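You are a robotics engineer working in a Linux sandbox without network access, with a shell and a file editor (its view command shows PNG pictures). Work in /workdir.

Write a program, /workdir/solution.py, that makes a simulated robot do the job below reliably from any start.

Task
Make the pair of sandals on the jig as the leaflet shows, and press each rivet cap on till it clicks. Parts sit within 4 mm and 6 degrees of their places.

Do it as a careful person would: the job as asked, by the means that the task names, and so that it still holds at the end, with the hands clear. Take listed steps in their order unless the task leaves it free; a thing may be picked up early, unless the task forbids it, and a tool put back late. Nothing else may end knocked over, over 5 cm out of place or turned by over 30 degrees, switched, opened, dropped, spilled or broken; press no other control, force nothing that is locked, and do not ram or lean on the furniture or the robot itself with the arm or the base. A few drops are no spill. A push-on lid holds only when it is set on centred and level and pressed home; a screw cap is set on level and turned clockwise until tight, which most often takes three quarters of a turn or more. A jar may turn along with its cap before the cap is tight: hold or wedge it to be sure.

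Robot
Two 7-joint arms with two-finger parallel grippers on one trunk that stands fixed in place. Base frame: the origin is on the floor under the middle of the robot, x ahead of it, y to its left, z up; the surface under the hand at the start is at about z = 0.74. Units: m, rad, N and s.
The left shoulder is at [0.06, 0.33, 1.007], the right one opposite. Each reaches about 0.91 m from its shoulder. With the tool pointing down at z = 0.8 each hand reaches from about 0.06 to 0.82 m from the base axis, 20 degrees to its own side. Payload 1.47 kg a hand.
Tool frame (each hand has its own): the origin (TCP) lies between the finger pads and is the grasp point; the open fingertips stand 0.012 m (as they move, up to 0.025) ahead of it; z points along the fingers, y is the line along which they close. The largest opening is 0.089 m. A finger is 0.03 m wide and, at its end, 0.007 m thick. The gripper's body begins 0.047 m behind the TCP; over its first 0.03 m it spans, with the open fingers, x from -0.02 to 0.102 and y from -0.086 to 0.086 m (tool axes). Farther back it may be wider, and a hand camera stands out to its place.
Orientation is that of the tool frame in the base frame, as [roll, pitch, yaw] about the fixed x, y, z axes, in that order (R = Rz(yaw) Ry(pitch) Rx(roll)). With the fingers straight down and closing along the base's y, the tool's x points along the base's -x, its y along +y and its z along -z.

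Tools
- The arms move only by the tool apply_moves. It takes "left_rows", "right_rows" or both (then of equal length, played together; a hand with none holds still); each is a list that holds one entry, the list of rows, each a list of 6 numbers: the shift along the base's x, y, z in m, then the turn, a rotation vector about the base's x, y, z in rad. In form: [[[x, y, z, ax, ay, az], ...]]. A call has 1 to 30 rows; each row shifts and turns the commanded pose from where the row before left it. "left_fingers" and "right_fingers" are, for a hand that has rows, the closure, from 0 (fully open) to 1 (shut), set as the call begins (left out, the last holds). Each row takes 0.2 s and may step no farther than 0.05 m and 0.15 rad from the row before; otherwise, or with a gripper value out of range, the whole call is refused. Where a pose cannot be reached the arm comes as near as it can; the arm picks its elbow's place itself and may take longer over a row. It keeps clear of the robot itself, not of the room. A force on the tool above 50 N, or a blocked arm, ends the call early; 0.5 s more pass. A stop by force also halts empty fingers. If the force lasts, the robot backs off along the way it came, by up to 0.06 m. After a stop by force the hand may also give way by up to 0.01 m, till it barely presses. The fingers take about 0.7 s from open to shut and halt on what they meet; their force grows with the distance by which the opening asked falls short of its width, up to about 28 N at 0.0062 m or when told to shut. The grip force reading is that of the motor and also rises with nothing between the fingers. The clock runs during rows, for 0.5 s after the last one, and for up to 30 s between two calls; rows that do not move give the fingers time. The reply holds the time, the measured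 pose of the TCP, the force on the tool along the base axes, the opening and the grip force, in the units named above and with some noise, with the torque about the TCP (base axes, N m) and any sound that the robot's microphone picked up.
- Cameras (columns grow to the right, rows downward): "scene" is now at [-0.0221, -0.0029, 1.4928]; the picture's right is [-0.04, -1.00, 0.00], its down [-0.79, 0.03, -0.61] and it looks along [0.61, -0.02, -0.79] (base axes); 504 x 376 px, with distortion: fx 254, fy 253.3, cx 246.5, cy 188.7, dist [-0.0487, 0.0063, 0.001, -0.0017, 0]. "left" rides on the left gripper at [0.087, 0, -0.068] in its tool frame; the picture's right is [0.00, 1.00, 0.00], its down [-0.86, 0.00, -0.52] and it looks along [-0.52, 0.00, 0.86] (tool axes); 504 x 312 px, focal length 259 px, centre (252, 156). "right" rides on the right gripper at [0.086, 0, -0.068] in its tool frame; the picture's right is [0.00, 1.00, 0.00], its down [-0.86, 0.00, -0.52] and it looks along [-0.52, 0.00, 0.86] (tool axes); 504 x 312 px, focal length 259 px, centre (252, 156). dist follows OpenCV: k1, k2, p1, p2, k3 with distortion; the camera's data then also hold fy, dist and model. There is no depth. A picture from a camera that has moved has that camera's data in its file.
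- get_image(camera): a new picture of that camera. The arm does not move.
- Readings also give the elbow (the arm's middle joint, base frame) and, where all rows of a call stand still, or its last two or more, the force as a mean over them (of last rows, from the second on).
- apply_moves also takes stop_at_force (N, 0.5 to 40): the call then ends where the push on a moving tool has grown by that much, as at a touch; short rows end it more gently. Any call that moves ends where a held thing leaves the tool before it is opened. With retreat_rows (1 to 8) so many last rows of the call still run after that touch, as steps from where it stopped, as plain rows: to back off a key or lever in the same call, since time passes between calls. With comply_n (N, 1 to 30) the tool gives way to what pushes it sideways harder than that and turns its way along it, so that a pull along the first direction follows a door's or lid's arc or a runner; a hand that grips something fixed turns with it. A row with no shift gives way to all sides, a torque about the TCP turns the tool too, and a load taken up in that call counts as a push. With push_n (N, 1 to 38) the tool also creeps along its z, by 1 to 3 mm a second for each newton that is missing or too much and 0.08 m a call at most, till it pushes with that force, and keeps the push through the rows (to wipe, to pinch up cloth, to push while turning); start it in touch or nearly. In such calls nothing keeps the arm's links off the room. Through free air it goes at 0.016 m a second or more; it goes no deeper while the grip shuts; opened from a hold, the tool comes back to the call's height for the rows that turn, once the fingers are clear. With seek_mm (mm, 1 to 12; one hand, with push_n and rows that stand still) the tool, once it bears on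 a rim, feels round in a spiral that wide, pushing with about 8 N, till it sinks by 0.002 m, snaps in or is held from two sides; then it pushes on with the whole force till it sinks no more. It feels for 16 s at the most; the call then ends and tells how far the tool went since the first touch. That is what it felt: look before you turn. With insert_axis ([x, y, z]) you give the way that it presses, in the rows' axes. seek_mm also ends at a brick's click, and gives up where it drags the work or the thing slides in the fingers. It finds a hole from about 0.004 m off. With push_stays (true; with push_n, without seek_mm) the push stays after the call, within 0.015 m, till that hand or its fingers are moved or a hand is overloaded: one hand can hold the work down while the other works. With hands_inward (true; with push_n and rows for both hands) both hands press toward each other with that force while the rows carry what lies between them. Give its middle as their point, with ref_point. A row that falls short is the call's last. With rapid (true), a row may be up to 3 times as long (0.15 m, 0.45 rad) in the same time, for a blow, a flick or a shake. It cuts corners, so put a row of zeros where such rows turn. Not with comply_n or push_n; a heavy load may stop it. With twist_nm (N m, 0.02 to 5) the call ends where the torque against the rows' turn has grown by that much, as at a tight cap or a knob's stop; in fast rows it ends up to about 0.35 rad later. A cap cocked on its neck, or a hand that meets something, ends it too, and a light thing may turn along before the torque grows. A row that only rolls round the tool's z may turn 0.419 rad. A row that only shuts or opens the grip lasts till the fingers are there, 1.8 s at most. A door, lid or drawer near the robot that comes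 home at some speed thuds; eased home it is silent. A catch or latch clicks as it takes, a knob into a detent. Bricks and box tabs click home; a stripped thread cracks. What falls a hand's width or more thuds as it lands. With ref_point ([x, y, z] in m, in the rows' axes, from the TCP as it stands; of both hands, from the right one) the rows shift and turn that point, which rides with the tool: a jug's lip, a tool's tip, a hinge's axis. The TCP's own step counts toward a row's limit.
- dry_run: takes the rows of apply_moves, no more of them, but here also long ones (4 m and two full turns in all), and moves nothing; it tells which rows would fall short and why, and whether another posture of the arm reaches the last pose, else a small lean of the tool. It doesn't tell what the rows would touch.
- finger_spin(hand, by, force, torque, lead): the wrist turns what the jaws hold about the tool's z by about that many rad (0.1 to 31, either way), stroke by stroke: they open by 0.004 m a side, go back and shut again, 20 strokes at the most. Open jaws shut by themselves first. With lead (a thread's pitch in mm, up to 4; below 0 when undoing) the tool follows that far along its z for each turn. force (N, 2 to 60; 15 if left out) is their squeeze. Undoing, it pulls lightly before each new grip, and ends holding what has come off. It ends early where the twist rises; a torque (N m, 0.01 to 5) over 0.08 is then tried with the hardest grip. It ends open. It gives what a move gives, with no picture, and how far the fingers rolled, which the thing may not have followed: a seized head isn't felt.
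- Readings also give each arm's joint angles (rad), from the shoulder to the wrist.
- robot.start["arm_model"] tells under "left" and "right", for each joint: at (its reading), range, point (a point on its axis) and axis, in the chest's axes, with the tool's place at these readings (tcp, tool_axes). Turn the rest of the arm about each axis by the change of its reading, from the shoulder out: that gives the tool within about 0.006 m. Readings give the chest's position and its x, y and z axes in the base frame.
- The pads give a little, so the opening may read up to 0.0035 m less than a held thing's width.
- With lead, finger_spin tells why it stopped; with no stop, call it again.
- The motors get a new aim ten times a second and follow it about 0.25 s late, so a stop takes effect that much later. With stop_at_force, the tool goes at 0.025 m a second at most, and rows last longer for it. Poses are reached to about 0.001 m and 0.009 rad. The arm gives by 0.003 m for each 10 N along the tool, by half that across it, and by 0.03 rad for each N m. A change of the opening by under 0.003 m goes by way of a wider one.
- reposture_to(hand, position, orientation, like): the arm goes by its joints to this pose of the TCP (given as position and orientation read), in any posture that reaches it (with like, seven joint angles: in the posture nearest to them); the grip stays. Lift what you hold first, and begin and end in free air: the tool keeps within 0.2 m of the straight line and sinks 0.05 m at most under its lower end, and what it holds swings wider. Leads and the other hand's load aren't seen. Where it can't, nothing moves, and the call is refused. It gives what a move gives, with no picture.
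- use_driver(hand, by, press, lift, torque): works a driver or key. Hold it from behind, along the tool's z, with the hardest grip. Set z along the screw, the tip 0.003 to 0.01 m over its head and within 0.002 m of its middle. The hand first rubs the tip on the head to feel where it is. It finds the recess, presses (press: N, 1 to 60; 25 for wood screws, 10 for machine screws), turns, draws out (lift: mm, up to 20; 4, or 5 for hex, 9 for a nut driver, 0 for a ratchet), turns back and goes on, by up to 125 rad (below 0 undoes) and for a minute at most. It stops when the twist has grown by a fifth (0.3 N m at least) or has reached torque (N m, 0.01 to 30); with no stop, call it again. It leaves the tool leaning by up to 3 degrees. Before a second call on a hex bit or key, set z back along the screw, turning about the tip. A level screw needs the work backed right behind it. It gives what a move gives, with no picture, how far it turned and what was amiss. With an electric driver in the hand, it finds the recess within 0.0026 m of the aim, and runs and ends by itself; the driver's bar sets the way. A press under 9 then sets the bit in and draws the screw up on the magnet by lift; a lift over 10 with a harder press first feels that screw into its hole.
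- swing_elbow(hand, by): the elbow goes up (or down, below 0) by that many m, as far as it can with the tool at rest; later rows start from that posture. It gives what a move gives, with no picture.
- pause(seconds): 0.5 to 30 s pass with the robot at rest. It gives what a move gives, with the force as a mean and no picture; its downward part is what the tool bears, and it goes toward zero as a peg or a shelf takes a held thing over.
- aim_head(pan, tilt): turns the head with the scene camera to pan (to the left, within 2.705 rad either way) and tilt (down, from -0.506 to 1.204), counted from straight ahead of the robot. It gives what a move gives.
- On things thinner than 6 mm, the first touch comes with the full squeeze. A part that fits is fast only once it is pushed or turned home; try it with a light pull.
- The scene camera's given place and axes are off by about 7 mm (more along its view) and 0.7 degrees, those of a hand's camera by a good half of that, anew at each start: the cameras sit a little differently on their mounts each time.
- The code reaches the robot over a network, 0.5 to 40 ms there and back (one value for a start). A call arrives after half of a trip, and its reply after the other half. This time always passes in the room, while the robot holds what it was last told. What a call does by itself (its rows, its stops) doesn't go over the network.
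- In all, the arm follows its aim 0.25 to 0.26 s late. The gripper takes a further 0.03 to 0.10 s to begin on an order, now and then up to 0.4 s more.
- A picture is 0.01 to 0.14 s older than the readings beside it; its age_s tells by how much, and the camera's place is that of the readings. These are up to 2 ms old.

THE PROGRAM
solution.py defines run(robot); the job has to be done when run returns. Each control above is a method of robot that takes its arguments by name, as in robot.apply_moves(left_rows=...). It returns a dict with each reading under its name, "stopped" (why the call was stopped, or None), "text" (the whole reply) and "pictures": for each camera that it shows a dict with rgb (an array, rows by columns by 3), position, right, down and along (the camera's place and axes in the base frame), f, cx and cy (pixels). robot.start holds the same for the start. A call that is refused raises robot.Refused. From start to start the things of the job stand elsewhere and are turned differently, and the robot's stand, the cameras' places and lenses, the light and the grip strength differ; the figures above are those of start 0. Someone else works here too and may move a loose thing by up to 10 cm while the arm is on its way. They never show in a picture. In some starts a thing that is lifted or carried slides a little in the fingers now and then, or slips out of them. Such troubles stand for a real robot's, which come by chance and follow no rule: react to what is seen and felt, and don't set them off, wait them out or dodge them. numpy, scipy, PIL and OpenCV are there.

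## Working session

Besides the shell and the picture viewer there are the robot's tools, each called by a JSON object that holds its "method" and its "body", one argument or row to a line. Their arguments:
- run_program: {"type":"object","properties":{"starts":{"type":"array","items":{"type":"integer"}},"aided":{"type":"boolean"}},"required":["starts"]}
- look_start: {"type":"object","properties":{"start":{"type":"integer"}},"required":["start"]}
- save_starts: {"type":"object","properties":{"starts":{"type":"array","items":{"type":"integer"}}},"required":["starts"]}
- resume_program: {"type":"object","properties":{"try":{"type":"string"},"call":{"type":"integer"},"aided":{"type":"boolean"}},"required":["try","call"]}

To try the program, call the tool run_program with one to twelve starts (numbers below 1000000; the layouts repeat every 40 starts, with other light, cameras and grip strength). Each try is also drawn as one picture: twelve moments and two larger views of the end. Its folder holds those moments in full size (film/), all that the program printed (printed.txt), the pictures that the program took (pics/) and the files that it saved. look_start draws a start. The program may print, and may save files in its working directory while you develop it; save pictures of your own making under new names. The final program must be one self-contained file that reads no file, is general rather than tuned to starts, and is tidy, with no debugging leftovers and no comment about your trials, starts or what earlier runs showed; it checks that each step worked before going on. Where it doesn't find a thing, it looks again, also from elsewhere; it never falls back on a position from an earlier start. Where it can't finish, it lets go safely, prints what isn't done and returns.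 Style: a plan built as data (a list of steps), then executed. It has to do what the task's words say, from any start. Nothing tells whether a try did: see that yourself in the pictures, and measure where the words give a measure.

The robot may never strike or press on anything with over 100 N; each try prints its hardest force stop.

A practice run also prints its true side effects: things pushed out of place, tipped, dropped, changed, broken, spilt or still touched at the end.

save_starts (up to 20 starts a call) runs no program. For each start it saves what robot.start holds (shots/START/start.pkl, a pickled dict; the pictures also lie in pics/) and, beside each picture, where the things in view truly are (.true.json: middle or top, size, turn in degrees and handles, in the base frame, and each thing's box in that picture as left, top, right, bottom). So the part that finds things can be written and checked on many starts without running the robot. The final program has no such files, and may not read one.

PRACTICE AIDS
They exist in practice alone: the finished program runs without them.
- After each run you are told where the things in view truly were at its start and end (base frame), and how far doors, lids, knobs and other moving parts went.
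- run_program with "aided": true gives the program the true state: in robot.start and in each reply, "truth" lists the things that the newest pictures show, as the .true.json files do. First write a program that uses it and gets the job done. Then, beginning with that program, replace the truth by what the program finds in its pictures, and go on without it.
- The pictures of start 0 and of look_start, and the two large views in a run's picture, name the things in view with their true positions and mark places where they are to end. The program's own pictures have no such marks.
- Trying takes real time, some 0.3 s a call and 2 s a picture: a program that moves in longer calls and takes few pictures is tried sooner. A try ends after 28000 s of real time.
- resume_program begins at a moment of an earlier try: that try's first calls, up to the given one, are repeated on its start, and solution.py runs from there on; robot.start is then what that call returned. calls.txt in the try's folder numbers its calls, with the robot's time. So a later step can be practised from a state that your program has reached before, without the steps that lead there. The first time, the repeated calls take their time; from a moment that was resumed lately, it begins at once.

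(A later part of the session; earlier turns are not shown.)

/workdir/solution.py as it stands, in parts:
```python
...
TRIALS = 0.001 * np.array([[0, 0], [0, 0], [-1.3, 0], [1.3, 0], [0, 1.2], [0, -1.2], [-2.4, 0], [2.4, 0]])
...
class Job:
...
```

```bash
cd /workdir && cat src/arm.py && cat build.py && cat src/devtail.py
```

```text
from find import *
from itertools import islice, permutations, product

# ---------------------------------------------------------------- the robot

FULL_OPENING = 0.089
TRAVEL_HEIGHT = 0.115
SHOULDER_RADIUS = 0.11
STILL = [0.0] * 6


class Trouble(Exception):
    """A step did not go as it should."""


class Rig:
    """The robot with its latest readings, and the room around the jig that its arms keep to."""

    def __init__(self, robot):
        self.robot, self.readings, self.jig, self.sounds = robot, robot.start, None, []
        self.hands = {side: Hand(self, side) for side in SIDES}
        self.heading, self.shunned = None, []  # where a hand was last sent, and where that went wrong
        self.berth = 0.0  # more room for the rack, once an arm has touched something

    def call(self, control, **arguments):
        try:
            self.readings = getattr(self.robot, control)(**arguments)
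        except self.robot.Refused as refusal:
            raise Trouble(f"{control} was refused: {refusal}")
        self.sounds += [str(self.readings["heard"])] if "heard" in self.readings else []
        if "blocked" in (self.readings["stopped"] or ""):
            self.berth = min(self.berth + 0.012, 0.036)
        return self.readings

    def clicked(self):
        return any("snap" in sound or "click" in sound for sound in self.sounds)

    def picture(self, camera):
        return View(self.robot.get_image(camera=camera)["pictures"][camera])

    def room_left(self, centres, radii):
        """How far balls stay from the table, from the rack beside it and from the leaflet behind the jig."""
        x, y, z = np.moveaxis(self.jig.inv()(centres), -1, 0)
        table = np.where(x > TABLE_FRONT, z + JIG_HEIGHT, np.hypot(x - TABLE_FRONT, np.maximum(z + JIG_HEIGHT, 0)))
        leaflet = np.max([0.6 * (z + JIG_HEIGHT) - 0.8 * (x - BOARD_X[1]), np.abs(y) - 0.26, z - 0.24], 0)
        rack = np.maximum(x - RACK_END, y - RACK_SIDE) - self.berth
        return (np.min([table, rack, leaflet], 0) - radii).min(-1)


class Hand:
    """One arm with its gripper and its camera."""

    def __init__(self, rig, side):
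        self.rig, self.side = rig, side
        self.chain = Chain(rig.readings["arm_model"][side], np.array(rig.readings["chest position"]))
        self.mount, self.gains, self.bias = np.zeros(7), np.ones(3), np.zeros(3)
        self.aim, self.arrivals = self.pose, 0

    def reading(self, name):
        return np.array(self.rig.readings[f"{self.side}_{name}"])

    @property
    def pose(self):
        axes = Rotation.from_euler("xyz", self.reading("orientation")).as_matrix()
        return Pose(self.reading("position") - self.bias, axes)

    @property
    def opening(self):
        return float(self.reading("width"))

    @property
    def joints(self):
        return self.reading("joint angles")

    @property
    def other(self):
        return self.rig.hands["left" if self.side == "right" else "right"]

    def look(self):
        """A picture; it also tells by how much the position readings differ from the camera's."""
        view = self.rig.picture(self.side).correct(self.mount).balance(self.gains)
        view.tool = view.given @ CAMERA.inv()
        self.bias += 0.6 * np.clip(self.pose.p - view.tool.p, -0.001, 0.001)
        return view.hide_fingers(view.tool, self.opening)

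    def send(self, rows, opening=None, **options):
        if opening is not None:
            options[f"{self.side}_fingers"] = float(np.clip(1 - opening / FULL_OPENING, 0, 1))
        for first in range(0, len(rows), 30):
            options[f"{self.side}_rows"] = [np.array(rows[first:first + 30]).tolist()]
            reply = self.rig.call("apply_moves", **options)
            if reply["stopped"]:
                break
        return reply

    def move(self, *goals, pace=0.04, rest=0, **options):
        """Go straight from one pose to the next, by pace metres a row at most."""
        rows, self.rig.heading = [], (self, goals[-1])
        for start, goal in zip((self.aim,) + goals, goals):
            step = start.step_to(goal)
            count = int(np.ceil(max(np.linalg.norm(step[:3]) / pace, np.linalg.norm(step[3:]) / 0.14) - 1e-6))
            rows += [step / max(count, 1)] * count
        reply = self.send((rows or [STILL]) + [STILL] * rest, **options)
        self.aim = goals[-1]
        if reply["stopped"] or any("out of reach" in key for key in reply):
            self.aim, self.arrivals = self.pose, 0
        return reply

    def go(self, *goals, **options):
        """A move through free air, which has to arrive. The hand lands with some scatter; its mean trims the aim."""
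        reply = self.move(*goals, rest=1, **options)
        miss = goals[-1].step_to(self.pose)
        if reply["stopped"] or np.linalg.norm(miss[:3]) > 0.008 or np.linalg.norm(miss[3:]) > 0.05:
            raise Trouble(f"the {self.side} hand did not arrive: {reply['stopped'] or 'out of reach'}")
        self.arrivals += 1
        self.aim = self.aim.nudged(np.r_[miss[:3] / min(self.arrivals, 5), miss[3:] * (np.abs(miss[3:]) > 0.005)])

    def bear_down(self, push):
        """Push along the fingers with a steady force, giving way sideways, so that what is held centres itself."""
        self.send([STILL] * 6, push_n=push, comply_n=2)
        self.aim, self.arrivals = self.pose, 0

    def room(self, q):
        """How far each posture keeps the arm from the furniture, and wrist and hand from the two shoulders."""
        centres, radii = self.chain.balls(q)
        gaps = [self.rig.room_left(centres[:, :-1], radii[:-1])]
        for shoulder in (self.chain.points[1], self.other.chain.points[1]):
            away = np.maximum(centres[:, 5:] - shoulder, [-np.inf, -np.inf, 0])
            gaps.append((np.linalg.norm(away, axis=-1) - radii[5:] - SHOULDER_RADIUS).min(1))
        return np.min(gaps, 0)

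    def clear_postures(self, *poses):
        """The postures at the first pose whose swivel is clear of the furniture at all, with what speaks against each."""
        cost = np.zeros(len(self.chain.SWIVELS))
        for pose in poses[::-1]:
            q, reached = self.chain.postures(pose)
            room = self.room(q)
            here = self.chain.strain(q) + ramp(room, 0.04, 0) + 5 * ramp(room, 0.012, 0)
            cost = np.maximum(cost, np.where(reached & (room > 0), here, np.inf))
            if np.isinf(cost).all():
                break
        return q[np.isfinite(cost)], cost[np.isfinite(cost)]

    def effort(self, pose, *further):
        """What speaks against a pose: the strain of coming down to it, reaching across, and setbacks there."""
        steps = [pose.step_to(bad) for hand, bad in self.rig.shunned if hand is self]
        setbacks = sum(np.linalg.norm(step[:3]) < 0.04 and np.linalg.norm(step[3:]) < 0.5 for step in steps)
        strain = self.clear_postures(self.overhead(pose), *further, pose)[1].min(initial=np.inf)
        return strain + 4 * ramp(-SIDES[self.side] * pose.p[1], 0.16, 0.3) + 2 * setbacks

    def look_from(self, poses):
        """A picture from the best of these poses, the earlier ones being preferred; none if all are out of reach."""
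        costs = [self.effort(pose) + 1.5 * order for order, pose in enumerate(poses)]
        if np.isinf(min(costs)):
            return []
        self.fly(poses[int(np.argmin(costs))], opening=FULL_OPENING)
        return [self.look()]

    def apart(self, own, others):
        """For each of this arm's postures, how far it stays from the other arm in any of its postures."""
        (centres, radii), (balls, sizes) = self.chain.balls(own), self.other.chain.balls(others)
        gaps = np.linalg.norm(centres[:, :, None, None] - balls, axis=-1) - radii[:, None, None] - sizes
        return gaps.min((1, 2, 3))

    def way_is_clear(self, start, end, floor):
        way = np.linspace(start, end, 24)
        tips = self.chain.balls(way)[0][:, -1]
        return tips[:, 2].min() > min(floor, tips[0, 2] - 0.003) and all(
            gaps.min() > min(0, gaps[0] - 0.005) for gaps in (self.room(way), self.apart(way, self.other.joints[None])))

    def overhead(self, pose):
        """The pose at travelling height, drawn in where the arm would be at full stretch."""
        above = pose.raised(max(0.0, self.rig.jig.p[2] + TRAVEL_HEIGHT - pose.p[2]))
        out = (above.p - 0.25 * above.R[:, 2] - self.chain.points[0]) * [1, 1, 0]
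        return above.shifted(-unit(out) * np.clip(np.linalg.norm(out) - 0.69, 0, above.p[2] - pose.p[2]))

    def ways_over(self, pose):
        """Lists of poses with their postures that lead over a pose on a clear way, the best first."""
        goal, floor = self.overhead(pose), self.rig.jig.p[2] + TRAVEL_HEIGHT - 0.025
        q, cost = self.clear_postures(goal, pose)
        ends = q[np.argsort(cost + 0.08 * np.abs(q - self.joints).sum(1))][:6]
        yield from islice(([(goal, end)] for end in ends if self.way_is_clear(self.joints, end, floor)), 2)
        places = (self.pose.p + goal.p) / 2 + 0.07 * UP, self.rig.jig([-0.08, SIDES[self.side] * 0.25, 0.22])
        for place, yaw in product(places, (np.pi, np.pi / 2, -np.pi / 2)):
            between = Pose(place, attitude(yaw))
            q, cost = self.clear_postures(between)
            if len(q) and self.way_is_clear(self.joints, q[cost.argmin()], floor):
                yield from islice(([(between, q[cost.argmin()]), (goal, end)] for end in ends
                                   if self.way_is_clear(q[cost.argmin()], end, floor)), 1)

    def take_posture(self, pose, joints):
        reply = self.rig.call("reposture_to", hand=self.side, position=pose.p.tolist(), like=joints.tolist(),
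                              orientation=Rotation.from_matrix(pose.R).as_euler("xyz").tolist())
        self.aim, self.arrivals = self.pose if reply["stopped"] else pose, 0
        if reply["stopped"]:
            raise Trouble(f"the {self.side} arm was stopped: {reply['stopped']}")

    def rise(self):
        if self.overhead(self.pose).p[2] > self.pose.p[2] + 0.005:
            self.move(self.overhead(self.pose))

    def fly(self, goal, **options):
        """Go up, over and down to a pose in free air."""
        self.rise()
        self.rig.heading = self, goal
        for way in self.ways_over(goal):
            try:
                for pose, joints in way:
                    self.take_posture(pose, joints)
            except Trouble:
                if self.rig.readings["stopped"]:
                    raise
            else:
                return self.go(goal, **options)
        raise Trouble(f"the {self.side} hand finds no clear way")

    def reach(self, goal, **options):
        """Go to a pose in free air: straight if it is close by, else by way of the travelling height."""
        step = self.aim.step_to(goal)
        if np.linalg.norm(step[:3]) < 0.13 and np.linalg.norm(step[3:]) < 0.5:
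            q, cost = self.clear_postures(goal)
            if len(q) and np.abs(q[cost < cost.min() + 1] - self.joints).max(1).min() < 0.8:
                between = Pose(np.r_[goal.p[:2], max(goal.p[2], self.aim.p[2])], goal.R)
                return self.go(Pose(np.r_[self.aim.p[:2], between.p[2]], self.aim.R), between, goal, **options)
        self.fly(goal, **options)

    def park(self, *busy):
        """Wait at the hand's own side, or high up, where the other arm has room to reach these poses."""
        others = [self.other.joints[None]]
        for pose in busy:
            for ends in permutations((pose, self.other.overhead(pose))):
                q, cost = self.other.clear_postures(*ends)
                others.append(q[np.argsort(cost)[:4]])
        aside = self.rig.jig.p[1] + (0.6 if self.side == "left" else -0.37)
        places = [Pose([x, aside, self.rig.jig.p[2] + height], attitude(np.pi)) for x, height in ((0.3, 0.24), (0.66, 0.3))]
        places.append(Pose([0.5, SIDES[self.side] * 0.32, 1.5], attitude(np.pi, 1.3)))
        ways = []
        for order, place in enumerate(places):
            there = np.linalg.norm(self.pose.p - place.p) < 0.02
            q, cost = self.clear_postures(place)
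            if len(q):
                gap = self.apart(self.joints[None] if there else q[[cost.argmin()]], np.concatenate(others))[0]
                ways.append((max(0.08 - gap, 0) + (-0.01 if there else 0.001 * order), there, place))
        _, there, place = min(ways, key=lambda way: way[0])
        if not there:
            self.fly(place)


def viewpoint(target, distance, yaw, lean):
    """The tool pose from which a hand's camera has a point in the middle of its picture."""
    R = attitude(yaw, lean)
    return Pose(target - R @ CAMERA([0, 0, distance]), R)
import re, sys
job = sys.argv[1] if len(sys.argv) > 1 else 'job'
dev = len(sys.argv) > 2 and sys.argv[2] == 'dev'
names = ['kin', 'see', 'parts', 'find', 'arm'] + job.split(',')
out, imports = [], []
for n in names:
    s = open(f'/workdir/src/{n}.py').read()
    s = re.sub(r'^from (kin|see|parts|find|arm|job\w*|bench|grip) import \*\n', '', s, flags=re.M)
    for m in re.findall(r'^(?:import|from) .*\n', s, flags=re.M):
        if m not in imports: imports.append(m)
    s = re.sub(r'^(?:import|from) .*\n', '', s, flags=re.M)
    if not dev:
        s = re.sub(r'^ *log\(.*\n', '', s, flags=re.M)
    out.append(s.strip('\n'))
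its = sorted({n.strip() for i in imports if i.startswith('from itertools') for n in i.split('import')[1].split(',')})
imports = [i for i in imports if not i.startswith('from itertools')] + ['from itertools import ' + ', '.join(its) + '\n']
std = sorted(i for i in imports if not re.search('cv2|numpy|scipy', i))
lib = sorted((i for i in imports if re.search('cv2|numpy|scipy', i)), key=lambda i: (i.startswith('from'), i))
try: head = open('/workdir/src/head.txt').read()
except FileNotFoundError: head = ''
text = head + ''.join(std) + ('\n' if std else '') + ''.join(lib) + '\n' + '\n\n\n'.join(out) + '\n'
if dev:
    text += open('/workdir/src/devtail.py').read()
    opts = dict(a.split('=', 1) for a in sys.argv[3:])
    if 'pre' in opts: text += f"_PRE = {opts['pre']!r}\n"
    if 'until' in opts: text += f"_UNTIL = {opts['until']}\n"
    if 'tip' in opts: text += '_TIP = True\n'
    if 'run' in opts:
        import base64
        k = int(opts['step'])
        call = int(re.search(rf'\(step {k}, call (\d+)', open(f"/workdir/runs/{opts['run']}/log.txt").read())[1])
        text += f"_RESUME = ({k}, {call}, {base64.b64encode(open(f'/workdir/runs/' + opts['run'] + f'/state{k:02d}.pkl', 'rb').read())!r})\n"
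        print('resume', opts['run'], 'call', call)
open('/workdir/solution.py', 'w').write(text)
compile(text, 'solution.py', 'exec')
print(len(text.splitlines()), 'lines')


# ---- development only
import pickle, time
_LOG = open("log.txt", "w")
_N = [0]


def log(*a):
    print(*a, file=_LOG, flush=True)


def _picture(self, camera):
    r = self.robot.get_image(camera=camera)
    _C[0] += 1
    pic = dict(r["pictures"][camera])
    h = self.hands.get(camera)
    pickle.dump((pic, {k: v for k, v in self.readings.items() if k not in ("pictures", "arm_model")}, r.get("truth"),
                 (h.mount, h.gains) if h else None, (self.jig.p, self.jig.R) if self.jig else None), open(f"v{_N[0]:03d}.pkl", "wb"))
    log(f"   [pic v{_N[0]:03d} {camera}]")
    _N[0] += 1
    return View(pic)


_call = Rig.call
_C = [0]


def _logged(self, control, **a):
    _C[0] += 1
    try:
        r = _call(self, control, **a)
    except Trouble as e:
        log("   REFUSED", control, a.get("hand"), np.round(a.get("position", 0), 3), np.round(a.get("orientation", 0), 2), np.round(a.get("like", 0), 1), str(e)[25:90])
        raise
    s = a.get("hand") or ("left" if "left_rows" in a else "right")
    h = self.hands[s]
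    extra = {k: v for k, v in r.items() if k not in self.robot.start and k != "truth" and "mean force" not in k and "allow" not in k}
    opts = {k: (round(v, 3) if isinstance(v, float) else v) for k, v in a.items() if "rows" not in k and k not in ("hand", "position", "orientation", "like")}
    log(f"   t{r['time']:.1f} {control[:5]} {s[0]} n{len(a.get(s + '_rows', [[]])[0])} p{np.round(h.pose.p, 4)} w{h.opening:.4f} f{h.reading('wrist_force')} q{np.round(h.joints, 1)}", opts or "", r["stopped"] or "", extra or "")
    return r


Rig.picture, Rig.call = _picture, _logged
np.set_printoptions(suppress=True, linewidth=200)
_RESUME, _UNTIL = None, None
_plan, _Job = plan, Job


def _mark(job, name):
    robot, readings = job.rig.robot, job.rig.readings
    job.rig.robot, job.rig.readings = None, {k: v for k, v in readings.items() if k not in ("pictures", "truth", "text")}
    index = [step[0] for step in _plan()].index(name) if isinstance(name, str) else name
    import io
    class P(pickle.Pickler):
        def persistent_id(self, o):
            if isinstance(o, Shape):
                return [k for k, v in SHAPES.items() if v is o][0]
            if isinstance(o, type) and o.__name__ in globals() and o.__module__ == Pose.__module__:
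                return "class " + o.__name__
    with open(f"state{index:02d}.pkl", "wb") as f:
        P(f).dump(job)
    job.rig.robot, job.rig.readings = robot, readings
    return f"(step {index}, call {_C[0]}, cpu {time.process_time():.0f})"


def _restore(data, robot):
    import io
    class U(pickle.Unpickler):
        def persistent_load(self, pid):
            return (_Job if pid == "class Job" else globals()[pid[6:]]) if pid.startswith("class ") else SHAPES[pid]
    job = U(io.BytesIO(data)).load()
    job.rig.robot, job.rig.readings = robot, robot.start or job.rig.readings
    return job


def _patch(job):
    job.rig.__dict__.setdefault("shunned", []); job.rig.__dict__.setdefault("heading", None); job.rig.__dict__.setdefault("berth", 0.0)


_recover, _T = Job.recover, [50]


def _recover_logged(job):
    log("   state", _T[0], _mark(job, _T[0]).replace("step", "at"))
    _T[0] += 1
    _recover(job)


Job.recover = _recover_logged


def _tip(job):
    """dev: only set upright what lies near the front edge"""
    front = lambda t: job.rig.jig.inv()(t.middle)[0] < -0.2
    done = []
    while True:
        todo = [t for t in job.loose if ((t.sort == "cap" and front(t)) or not is_upright(t)) and not any(np.linalg.norm(t.middle - p) < 0.012 for p in done)]
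        if not todo: return
        thing = todo[0]
        for _ in range(4):
            move = job.approach(thing, job.seats(thing.kind, "left" if thing.middle[1] > 0 else "right", 0, job.rig.jig))
            log("move", move.hand.side, thing.kind, "seat" if move.to_seat else "aside", np.round(move.goal.p, 3))
            if move.to_seat:
                done.append(move.thing.middle)
                break
            job.take(move)
            job.put_aside(move)
            thing = job.loose[-1]


_TIP, _PRE = False, ""


def run(robot):
    global _plan
    job = Job(robot)
    steps = plan()
    if _TIP:
        steps = steps[:4] + [("tip", _tip)]
        _plan = lambda: steps
    if _RESUME:
        import base64
        _C[0] = _RESUME[1]
        job = _restore(base64.b64decode(_RESUME[2]), robot)
        _patch(job)
    exec(_PRE)
    left_over = list(dropwhile(lambda step: carry_out(job, *step), steps[_RESUME[0] if _RESUME else 0:_UNTIL]))
    if left_over:
        with suppress(Trouble):
            job.withdraw()
    log("END", [step[0] for step in left_over][:1], job.rig.readings["time"], f"cpu {time.process_time():.0f}")
    print("Not done: " + left_over[0][0] if left_over else "Both sandals are made.")
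```

```bash
cd /workdir && sed -n 205,275p src/job.py; cat src/grip.py
```

```text
        tips = move.grasp.tool([[x, 0, tip_depth(move.grasp.opening)] for x in (-FINGER_HALF, FINGER_HALF)])
        return move.grasp.tool.raised(move.thing.cloud[:, 2].max() + 0.02 - tips[:, 2].min())

    def overlook(self, thing, move):
        """A view of a thing from as nearly straight above as a hand can give, if possible by the one that takes it."""
        cloud, ways = self.obstacles(), []
        nearest = {"cap": 0.15, "strap": 0.17}.get(thing.sort, 0.24)
        for hand, yaw, lean, more in product(self.hands.values(), np.radians(np.arange(0, 360, 30)),
                                             (0.45, 0.25, 0.05), (0, 0.04, 0.08)):
            pose = viewpoint(thing.middle, nearest + more, yaw, lean).shifted(about_z(yaw) @ [0.13 * (0.45 - lean), 0, 0])
            cost = 2 * (0.45 - lean) + 15 * more + 3 * np.linalg.norm((thing.middle - hand.chain.points[0])[:2])
            if move:
                cost += 4 * (hand is not move.hand) + 0.3 * np.linalg.norm(turn_of(pose.R @ move.grasp.tool.R.T))
            ways.append((cost, hand, pose))
        least, best = np.inf, None
        for cost, hand, pose in sorted(ways, key=lambda way: way[0]):
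            if cost < least and hand_room(pose, FULL_OPENING, FULL_OPENING, cloud) > 0.012 and (
                    pose.p[2] > self.rig.jig.p[2] + 0.02):
                cost += hand.effort(pose)
                least, best = (cost, (hand, pose)) if cost < least else (least, best)
        if best is None:
            raise Trouble(f"no hand can look at the {thing.kind}")
        hand, pose = best
        hand.other.park(pose)
        hand.fly(pose, opening=FULL_OPENING)
        return hand.look()

    def approach(self, thing, seats):
        """Look at a thing from above and from over its grasp till both views agree; it may be moved meanwhile."""
        top, confirmed = None, False
        for _ in range(10):
            move = self.choose(thing, seats)
            if top is None:
                top = self.overlook(thing, move)
                thing, confirmed = self.find_again(thing, [top])
                continue
            if move is None:
                raise Trouble(f"no hand can take the {thing.kind} where it lies")
            step = move.hand.aim.step_to(self.hover(move))
            if confirmed and np.linalg.norm(step[:3]) < 0.02 and np.linalg.norm(step[3:]) < 0.45:
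                return move
            move.hand.other.park(move.grasp.tool, move.goal)
            move.hand.reach(self.hover(move), opening=max(move.grasp.opening, 0.04))
            thing, confirmed = self.find_again(thing, [top, move.hand.look()])
            top = top if confirmed else None
        raise Trouble(f"the {thing.kind} is not seen clearly")

    def find_again(self, thing, views):
        """The thing in the last view, and whether the view before bears that out."""
        def nearest(some, reach):
            seen = self.loose_in(thing.kind, some, thing.middle, reach)
            if thing.sort != "cap":
                seen = distinct(seen + [best_fit(thing.kind, some, [thing.pose])])
            others = [other for other in self.loose if other is not thing]
            seen = [each for each in seen if each.score > 0.4 and (
                each.same_as(thing) or not any(each.same_as(other) and each.kind == other.kind for other in others))]
            return min(seen, key=lambda each: np.linalg.norm(each.middle - thing.middle), default=None)

        both = nearest(views, 0.04) if len(views) > 1 else None
        confirmed = both is not None and all(agreement(both, view) > 0.5 for view in views)
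        seen = both if confirmed else nearest(views[-1:], 0.15)
        self.loose.remove(thing)
        if seen is None:
            raise Trouble(f"the {thing.kind} is no longer where it was")
        if seen.sort == "cap":
            seen = with_open_end_found(seen, views if confirmed else views[-1:])
            rise = rise_to_rest(seen, self.rig.jig)
            seen.pose = seen.pose.raised(rise if abs(rise) < 0.003 else 0)
        self.loose.append(seen)
        log("   seen", seen.kind, round(seen.score, 2), np.round(seen.middle, 4), "tilt", int(np.degrees(seen.pose.tilt)), "confirmed" if confirmed else "", both and [round(agreement(both, v), 2) for v in views])
        return seen, confirmed
from arm import *

# ---------------------------------------------------------------- ways to hold a part

HEEL_X, HEEL_WIDTH = -0.064, 0.0508
TAB_WIDTH = 0.0208
TIPPING_LEAN = 1.22


class Grasp:
    """A tool pose on a part, the part's width between the fingers, and what speaks against it.

    use tells what the grasp is good for: to "fit" the part, to "tip" it over, or only to "shift" it.
    """

    def __init__(self, part, tip, axes, width, cost=0.0, use="fit", play=None):
        self.tool = part @ Pose(np.array(tip) - axes[:, 2] * tip_depth(width), axes)
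        self.hold = self.tool.inv() @ part
        self.width, self.cost, self.use = width, cost, use
        self.opening = min(width + (play or (0.012 if width < 0.02 else 0.016)), FULL_OPENING)


def flat_grasps(thing):
    """Across the heel, where the sides are parallel; only to shift it, also across the waist or by a tab."""
    low = POCKET_DEPTH + 0.0015 if thing.sort == "sole" else 0.002  # a sole sinks into its pocket
    sign = SIDES[thing.kind.split()[0]]
    by_heel = [Grasp(thing.pose, [HEEL_X, 0, low + FINGER_HALF * abs(lean)], attitude(yaw, lean), HEEL_WIDTH,
                     cost + 10 * abs(lean)) for yaw, cost in ((np.pi, 0.0), (0.0, 0.8)) for lean in (0, 0.12, -0.12)]
    by_waist = [Grasp(thing.pose, [0.002, sign * 0.0035, 0.002], attitude(yaw), 0.061, 2.0, "shift") for yaw in (0, np.pi)]
    tabs = ((-0.031, -0.044, 4.0), (0.043, 0.0535, 9.0), (0.043, -0.0535, 9.0))  # the toe's tabs are short and taper
    by_tabs = [Grasp(thing.pose, [x, sign * y, 0.002], attitude(yaw), TAB_WIDTH, cost, "shift")
               for x, y, cost in tabs for yaw in (np.pi / 2, -np.pi / 2)]
    return by_heel + by_waist + by_tabs


def strap_grasps(thing):
    """Across the band at its crown; across its legs to shift it, or to tip up one that lies on its side."""
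    span, height, width = STRAPS[thing.kind.split()[0]][:3]
    if is_upright(thing):
        by_crown = [Grasp(thing.pose, [0, 0, height - 0.012], attitude(yaw, lean), width, 5 * abs(lean))
                    for yaw in (np.pi / 2, -np.pi / 2) for lean in (0, 0.2, -0.2, 0.45)]
        by_legs = [Grasp(thing.pose, [0, 0, 0.0045 + 0.009 * abs(lean)], attitude(yaw, lean), 2 * span - 0.001,
                         2 + 3 * abs(lean), "shift") for yaw in (0, np.pi) for lean in (0, 0.3, -0.3, 0.6, -0.5)]
        return by_crown + by_legs
    part = thing.pose if thing.pose.R[2, 0] > 0 else thing.pose @ Pose(R=about_z(np.pi))
    by_legs = [Grasp(part, [rise - width / 2 + FINGER_HALF * np.sin(lean), 0, 0.004 + FINGER_HALF * np.cos(lean)],
                     attitude(0, np.pi / 2 - lean), 2 * span, 100 * rise + 2 * (0.3 - lean), "tip")
               for rise in (0.003, 0.007, 0.011) for lean in (0.3, 0.18)]
    lying = turn([0, np.pi / 2, 0])
    leaning = [Grasp(part, [0.002 - width / 2 + FINGER_HALF * np.sin(abs(slant)), 0,
                            0.004 + FINGER_HALF * np.cos(slant) + (width / 2 + 0.007) * np.tan(max(slant, 0))],
                     lying @ attitude(yaw, slant * np.cos(yaw)), 2 * span - 0.001, 4 + 3 * abs(slant), "shift")
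               for slant, yaw in ((0.5, 0.0), (0.5, np.pi), (0.8, 0.0), (-0.5, np.pi), (-0.8, np.pi))]
    sag = (height - 0.0062) * (1 - np.sqrt(1 - (FINGER_HALF / (span - 0.0027)) ** 2))
    by_crown = [Grasp(part, [0.003 - width / 2, 0, height - (0.0027 + sag) / 2], lying @ attitude(yaw), 0.0027 + sag, 8.0, "shift")
                for yaw in (np.pi / 2, -np.pi / 2)]
    return by_legs + leaning + by_crown


def cap_grasps(thing):
    """Near the fingers' edge, since a post stands close to its strap; nearer still for tipping or shifting a cap."""
    width, yaws, centre = 2 * CAP_RADIUS, np.radians(np.arange(0, 360, 22.5)), thing.pose.p
    if is_upright(thing):
        part = Pose(centre)
        best = [Grasp(Pose(centre, about_z(yaw)), [inset - FINGER_HALF, 0, 0.0025 - CAP_WALL / 2], DOWN, width, cost)
                for yaw in yaws for inset, cost in ((0.007, 0.0), (0.0045, 0.7))]
    elif thing.pose.tilt > 2.4:
        part = Pose(centre, DOWN)
        best = [Grasp(Pose(centre, about_z(yaw) @ DOWN), [FINGER_HALF - 0.005, 0, cap_lift(thing) - 0.0017],
                      np.eye(3), width, use="tip") for yaw in yaws]
    else:
        dome = unit(thing.pose.R[:, 2] * [1, 1, 0])
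        part = Pose(centre, np.c_[UP, np.cross(dome, UP), dome])
        best = [Grasp(part, [0.002 - CAP_RADIUS, 0, FINGER_HALF - 0.004], attitude(0, np.pi / 2), width, cost, "tip", play)
                for play, cost in ((0.012, 0.0), (0.007, 1.0))]
    for yaw, (inset, lean, cost) in product(yaws, ((0.006, 0, 8.0), (0.003, 0, 9.0), (0.003, 0.25, 8.5), (0.003, 0.5, 8.7))):
        corner = centre + about_z(yaw) @ [inset, 0, 0.0018 - cap_lift(thing)]
        axes = attitude(yaw, lean)
        best.append(Grasp(part, part.inv()(corner + FINGER_HALF * axes[:, 0]), part.R.T @ axes, 0.012, cost, "shift"))
    return best


def grasps(thing):
    return {"cap": cap_grasps, "strap": strap_grasps}.get(thing.sort, flat_grasps)(thing)


def hand_boxes(opening, width):
    """Boxes round the gripper, in tool axes, while it closes from an opening to a width."""
    tip, half = tip_depth(width), opening / 2
    return np.array([[[-FINGER_HALF, -half - 0.007, tip - 0.02], [FINGER_HALF, half + 0.007, tip]],
                     [[-0.016, -half - 0.012, tip - 0.05], [0.016, half + 0.012, tip - 0.017]],
                     [[-0.02, -half - 0.04, -0.05], [0.02, half + 0.04, tip - 0.042]],
                     [[-0.02, -0.086, -0.077], [0.102, 0.086, -0.047]],
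                     [[-0.042, -0.045, -0.3], [0.045, 0.045, -0.077]]])


def hand_room(tool, opening, width, cloud):
    """How far the gripper stays from the nearest of these points."""
    points = tool.inv()(cloud[np.linalg.norm(cloud - tool.p, axis=1) < 0.32])[:, None]
    low, high = hand_boxes(opening, width).transpose(1, 0, 2)
    return np.maximum(low - points, points - high).max(-1).min(initial=1.0)


def bore_contrast(view, pose):
    """How much darker the middle of a cap's end is than the ring round it; None unless that end is seen."""
    if unit(view.eye.p - pose.p) @ -pose.R[:, 2] < 0.4:
        return None
    light = [view.sample(view.rgb, view.project(pose(np.c_[circle([0, 0], radius), np.full(24, -0.004)]))) @ LUMA
             for radius in (0.65 * CAP_BORE, 1.5 * CAP_BORE)]
    return float(np.percentile(np.log((light[1] + 10) / (light[0] + 10)), 35))


def with_open_end_found(cap, views):
    """The cap's pose turned so that its z points away from the end that shows a bore."""
    poses = [cap.pose, cap.pose @ Pose(R=DOWN)]
    contrasts = [[value for value in (bore_contrast(view, pose) for view in views) if value is not None]
                 for pose in poses]
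    log("      bore", np.round(cap.pose.R[:, 2], 2), [np.round(c, 2) for c in contrasts])
    evidence = [np.mean(values) if values else 0.08 for values in contrasts]
    return Thing(cap.kind, poses[int(np.argmax(evidence))], cap.score)
```

```bash
cd /workdir && cat > tmp/pre.txt <<'EOF'
def _i(self, side, post, _ins=Job.insert, _offs=[[2.0,0],[0,2.0],[-2.2,1.0],[1.5,-1.8],[3,0],[0,-2.5],[-2.8,0],[1.5,1.5]]):
    TRIALS[0] = 0.001*np.array(_offs[(post + 4*(side=="right")) % 8])
    return _ins(self, side, post)
Job.insert = _i
EOF
python3 build.py grip,job dev run=029_start65 step=12 "pre=$(cat tmp/pre.txt)"; tail -3 solution.py | cut -c1-300
```

```text
resume 029_start65 call 271
1907 lines
    print("Not done: " + left_over[0][0] if left_over else "Both sandals are made.")
_PRE = 'def _i(self, side, post, _ins=Job.insert, _offs=[[2.0,0],[0,2.0],[-2.2,1.0],[1.5,-1.8],[3,0],[0,-2.5],[-2.8,0],[1.5,1.5]]):\n    TRIALS[0] = 0.001*np.array(_offs[(post + 4*(side=="right")) % 8])\n    return _ins(self, side, post)\nJob.insert = _i'
_RESUME = (12, 271, b'gASVuCgAAAAAAACMCWNsYXNzIEpvYpRRKYGUfZQojANyaWeUjAljbGFzcyBSaWeUUSmBlH2UKIwFcm9ib3SUTowIcmVhZGluZ3OUfZQojAdzdG9wcGVklE6MBHRpbWWUR0B3ezMzMzMzjA1sZWZ0X3Bvc2l0aW9ulF2UKEc/0y5I6Kcd50c/4cAaNuLrHEc/8CM5wOvt+mWMEGxlZnRfb3JpZW50YXRpb26UXZQoR8AJIMSbpeNUR79gYk3S8an8Rz9ok3S8an76ZYwQbGVmdF
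```

{"method": "resume_program", "body": {
  "try": "029_start65",
  "call": 271
}}

```text
start 65: the program ran to its end; ended at 807 s after 259 calls; force stops 0; side effects: none; picture: runs/033_start65/film.png
truly, at the start (base frame, m): left-foot sandal sole middle [0.45, 0.16, 0.764], turned -90.0 degrees; left-foot cork footbed middle [0.457, 0.372, 0.752], turned -72.0 degrees; red toe strap middle [0.244, 0.317, 0.76], turned 139.0 degrees; brown instep strap middle [0.311, 0.206, 0.772], turned 72.0 degrees; right-foot sandal sole middle [0.45, -0.25, 0.764], turned -90.0 degrees; right-foot cork footbed middle [0.434, -0.441, 0.754], turned -92.0 degrees; red toe strap middle [0.515, -0.341, 0.763], turned 3.0 degrees; brown instep strap middle [0.279, -0.208, 0.772], turned -115.0 degrees; sandal jig middle [0.44, -0.045, 0.759], turned -90.0 degrees; sandal making board middle [0.405, -0.045, 0.744], turned -90.0 degrees; sandal leaflet middle [0.748, -0.035, 0.873], turned -87.0 degrees; yellow duster middle [0.733, 0.309, 0.756]
truly, at the end (base frame, m): left-foot sandal sole middle [0.441, 0.016, 0.78], turned -90.0 degrees; left-foot cork footbed middle [0.441, 0.016, 0.782], turned -90.0 degrees; red toe strap middle [0.483, 0.016, 0.801], turned 90.0 degrees; brown instep strap middle [0.411, 0.016, 0.81], turned 90.0 degrees; right-foot sandal sole middle [0.44, -0.107, 0.78], turned -90.0 degrees; right-foot cork footbed middle [0.439, -0.106, 0.782], turned -90.0 degrees; red toe strap middle [0.482, -0.106, 0.801], turned 90.0 degrees; brown instep strap middle [0.408, -0.107, 0.81], turned -90.0 degrees; rivet cap middle [0.408, -0.069, 0.795], turned 35.0 degrees; rivet cap middle [0.484, -0.027, 0.795], turned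 14.0 degrees; rivet cap middle [0.41, -0.022, 0.795], turned 22.0 degrees; rivet cap middle [0.482, -0.064, 0.795], turned 142.0 degrees; blue sock middle [0.656, -0.469, 0.743]
Both sandals are made.
```

```bash
cd /workdir && grep -E "==|inserted|sought|pressed|tips|TROUBLE|push_n" runs/033_start65/log.txt | cut -c1-260
```

```text
== cap 1 of the left sandal (step 12, call 271, cpu 1)
   inserted [1.1 0. ] [-0.8  2.5  5.2 -4.  -4.1 -2.8]
   t414.9 apply r n6 p[0.4844 0.0686 0.8184] w0.0127 f[-0.9 -0.7  7. ] q[ 0.8  0.5 -0.1  1.7  0.1  0.9 -0.8] {'push_n': 8, 'comply_n': 2}  {'heard': 'snap'}
   sought [ 0.3  1.2  0.3 -4.  -6.1 -4.8] ['snap']
   pressed [ 0.3  1.2  0.3 -4.  -6.1 -4.8] ['snap']
== cap 2 of the left sandal (step 13, call 297, cpu 9)
   inserted [-0.9  2. ] [-2.6  1.2  8.   1.9  1.1  0.9]
   t448.2 apply r n6 p[ 0.4827 -0.0361  0.8213] w0.0130 f[-0.8 -2.3  6.8] q[ 0.9  0.4 -0.3  2.   0.2  0.8  2.1] {'push_n': 8, 'comply_n': 2}  
   sought [-1.7  1.   3.6  5.9 -2.1 -1.1] []
   inserted [-0.9  0. ] [-1.1  1.2  1.1 -8.2 -1.1 -1.1]
   pressed [-1.   1.  -0.4 -6.2  2.1 -1.1] ['snap']
== cap 3 of the left sandal (step 14, call 327, cpu 13)
   inserted [-3.1  1. ] [ 0.9 -4.   4.5 -2.1  1.1 -0.5]
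   t486.1 apply r n6 p[0.4112 0.0579 0.8218] w0.0128 f[-0.7 -1.8  8.5] q[ 1.1  0.4 -0.3  2.   0.2  0.8 -0.9] {'push_n': 8, 'comply_n': 2}  
   sought [ 1.1 -3.8  4.4  1.9  0.1 -0.5] []
   inserted [-0.9  0. ] [-0.4 -0.3  1.5 -3.3  1.1 -0.3]
   pressed [-0.2  0.2  0.5 -3.3  3.1 -2.3] ['snap']
== cap 4 of the left sandal (step 15, call 357, cpu 16)
   inserted [ 0.6 -1.8] [ 3.9 -0.2  5.   0.7 -2.1  2.5]
   t528.9 apply r n6 p[ 0.4145 -0.0298  0.8213] w0.0127 f[-1.8 -0.6  8.6] q[ 0.9  0.2 -0.2  2.2  0.1  0.7  2.2] {'push_n': 8, 'comply_n': 2}  
   sought [ 4.2  0.   4.7  5.7 -4.1  2.5] []
   inserted [-0.9  0. ] [ 0.2  0.5  1.6 -2.8 -2.   2.1]
   pressed [-0.1  0.5  0.3  2.2 -6.   2.1] ['snap']
== cap 1 of the right sandal (step 16, call 388, cpu 21)
   inserted [2.1 0. ] [-0.1  2.   7.5 -5.2 -1.1  1.5]
   t576.0 apply r n6 p[ 0.484  -0.0519  0.8216] w0.0129 f[-0.8  0.6  7. ] q[ 0.1  0.4  0.5  2.1 -0.2  0.8 -0.8] {'push_n': 8, 'comply_n': 2}  
   sought [ 0.4  2.8  3.8 -3.2 -5.1  0.5] []
   inserted [-0.9  0. ] [-0.2 -0.6  0.9  1.4  1.1  0.8]
   pressed [ 0.3 -0.5 -0.3  1.4  3.1  0.8] ['snap']
== cap 2 of the right sandal (step 17, call 420, cpu 31)
   inserted [-0.9 -2.5] [ 2.   0.8  5.   1.9 -4.2  1.9]
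   t712.5 apply l n6 p[ 0.4859 -0.1595  0.8204] w0.0128 f[0.1 0.6 7.7] q[ 0.5  0.8  0.6  1.4 -0.5  1.1 -0.5] {'push_n': 8, 'comply_n': 2}  
   sought [ 2.5 -0.   4.7 -0.1 -7.2  1.9] []
   inserted [-0.9  0. ] [-0.3  0.1  1.5  2.5  5.   0.2]
   pressed [-0.1 -0.2  0.3  2.5  5.   0.2] ['snap']
== cap 3 of the right sandal (step 18, call 472, cpu 89)
   inserted [-3.7  0. ] [ 0.  -3.3  4.2 -4.9  1.  -3.5]
   t749.5 apply l n6 p[ 0.4097 -0.0642  0.8206] w0.0127 f[-0.9  1.6  7.4] q[ 0.7  0.4  0.1  2.  -0.1  0.8  2.5] {'push_n': 8, 'comply_n': 2}  
   sought [ 0.2 -4.5  3.5 -8.9 -2.2 -5.5] []
   inserted [-0.9  0. ] [-0.  -0.9  1.3  0.   6.   5.9]
   pressed [-0.  -1.4 -0.3  0.1  6.   3.9] ['snap']
== cap 4 of the right sandal (step 19, call 502, cpu 94)
   inserted [0.6 1.5] [-0.5 -0.9  1.4  0.9  1.1 -1.8]
   pressed [-0.2 -1.   0.1  1.9  1.1 -0.8] ['snap']
== take the hands away (step 20, call 527, cpu 99)
```

```bash
cd /workdir && python3 build.py grip,job dev
```

```text
1905 lines
```

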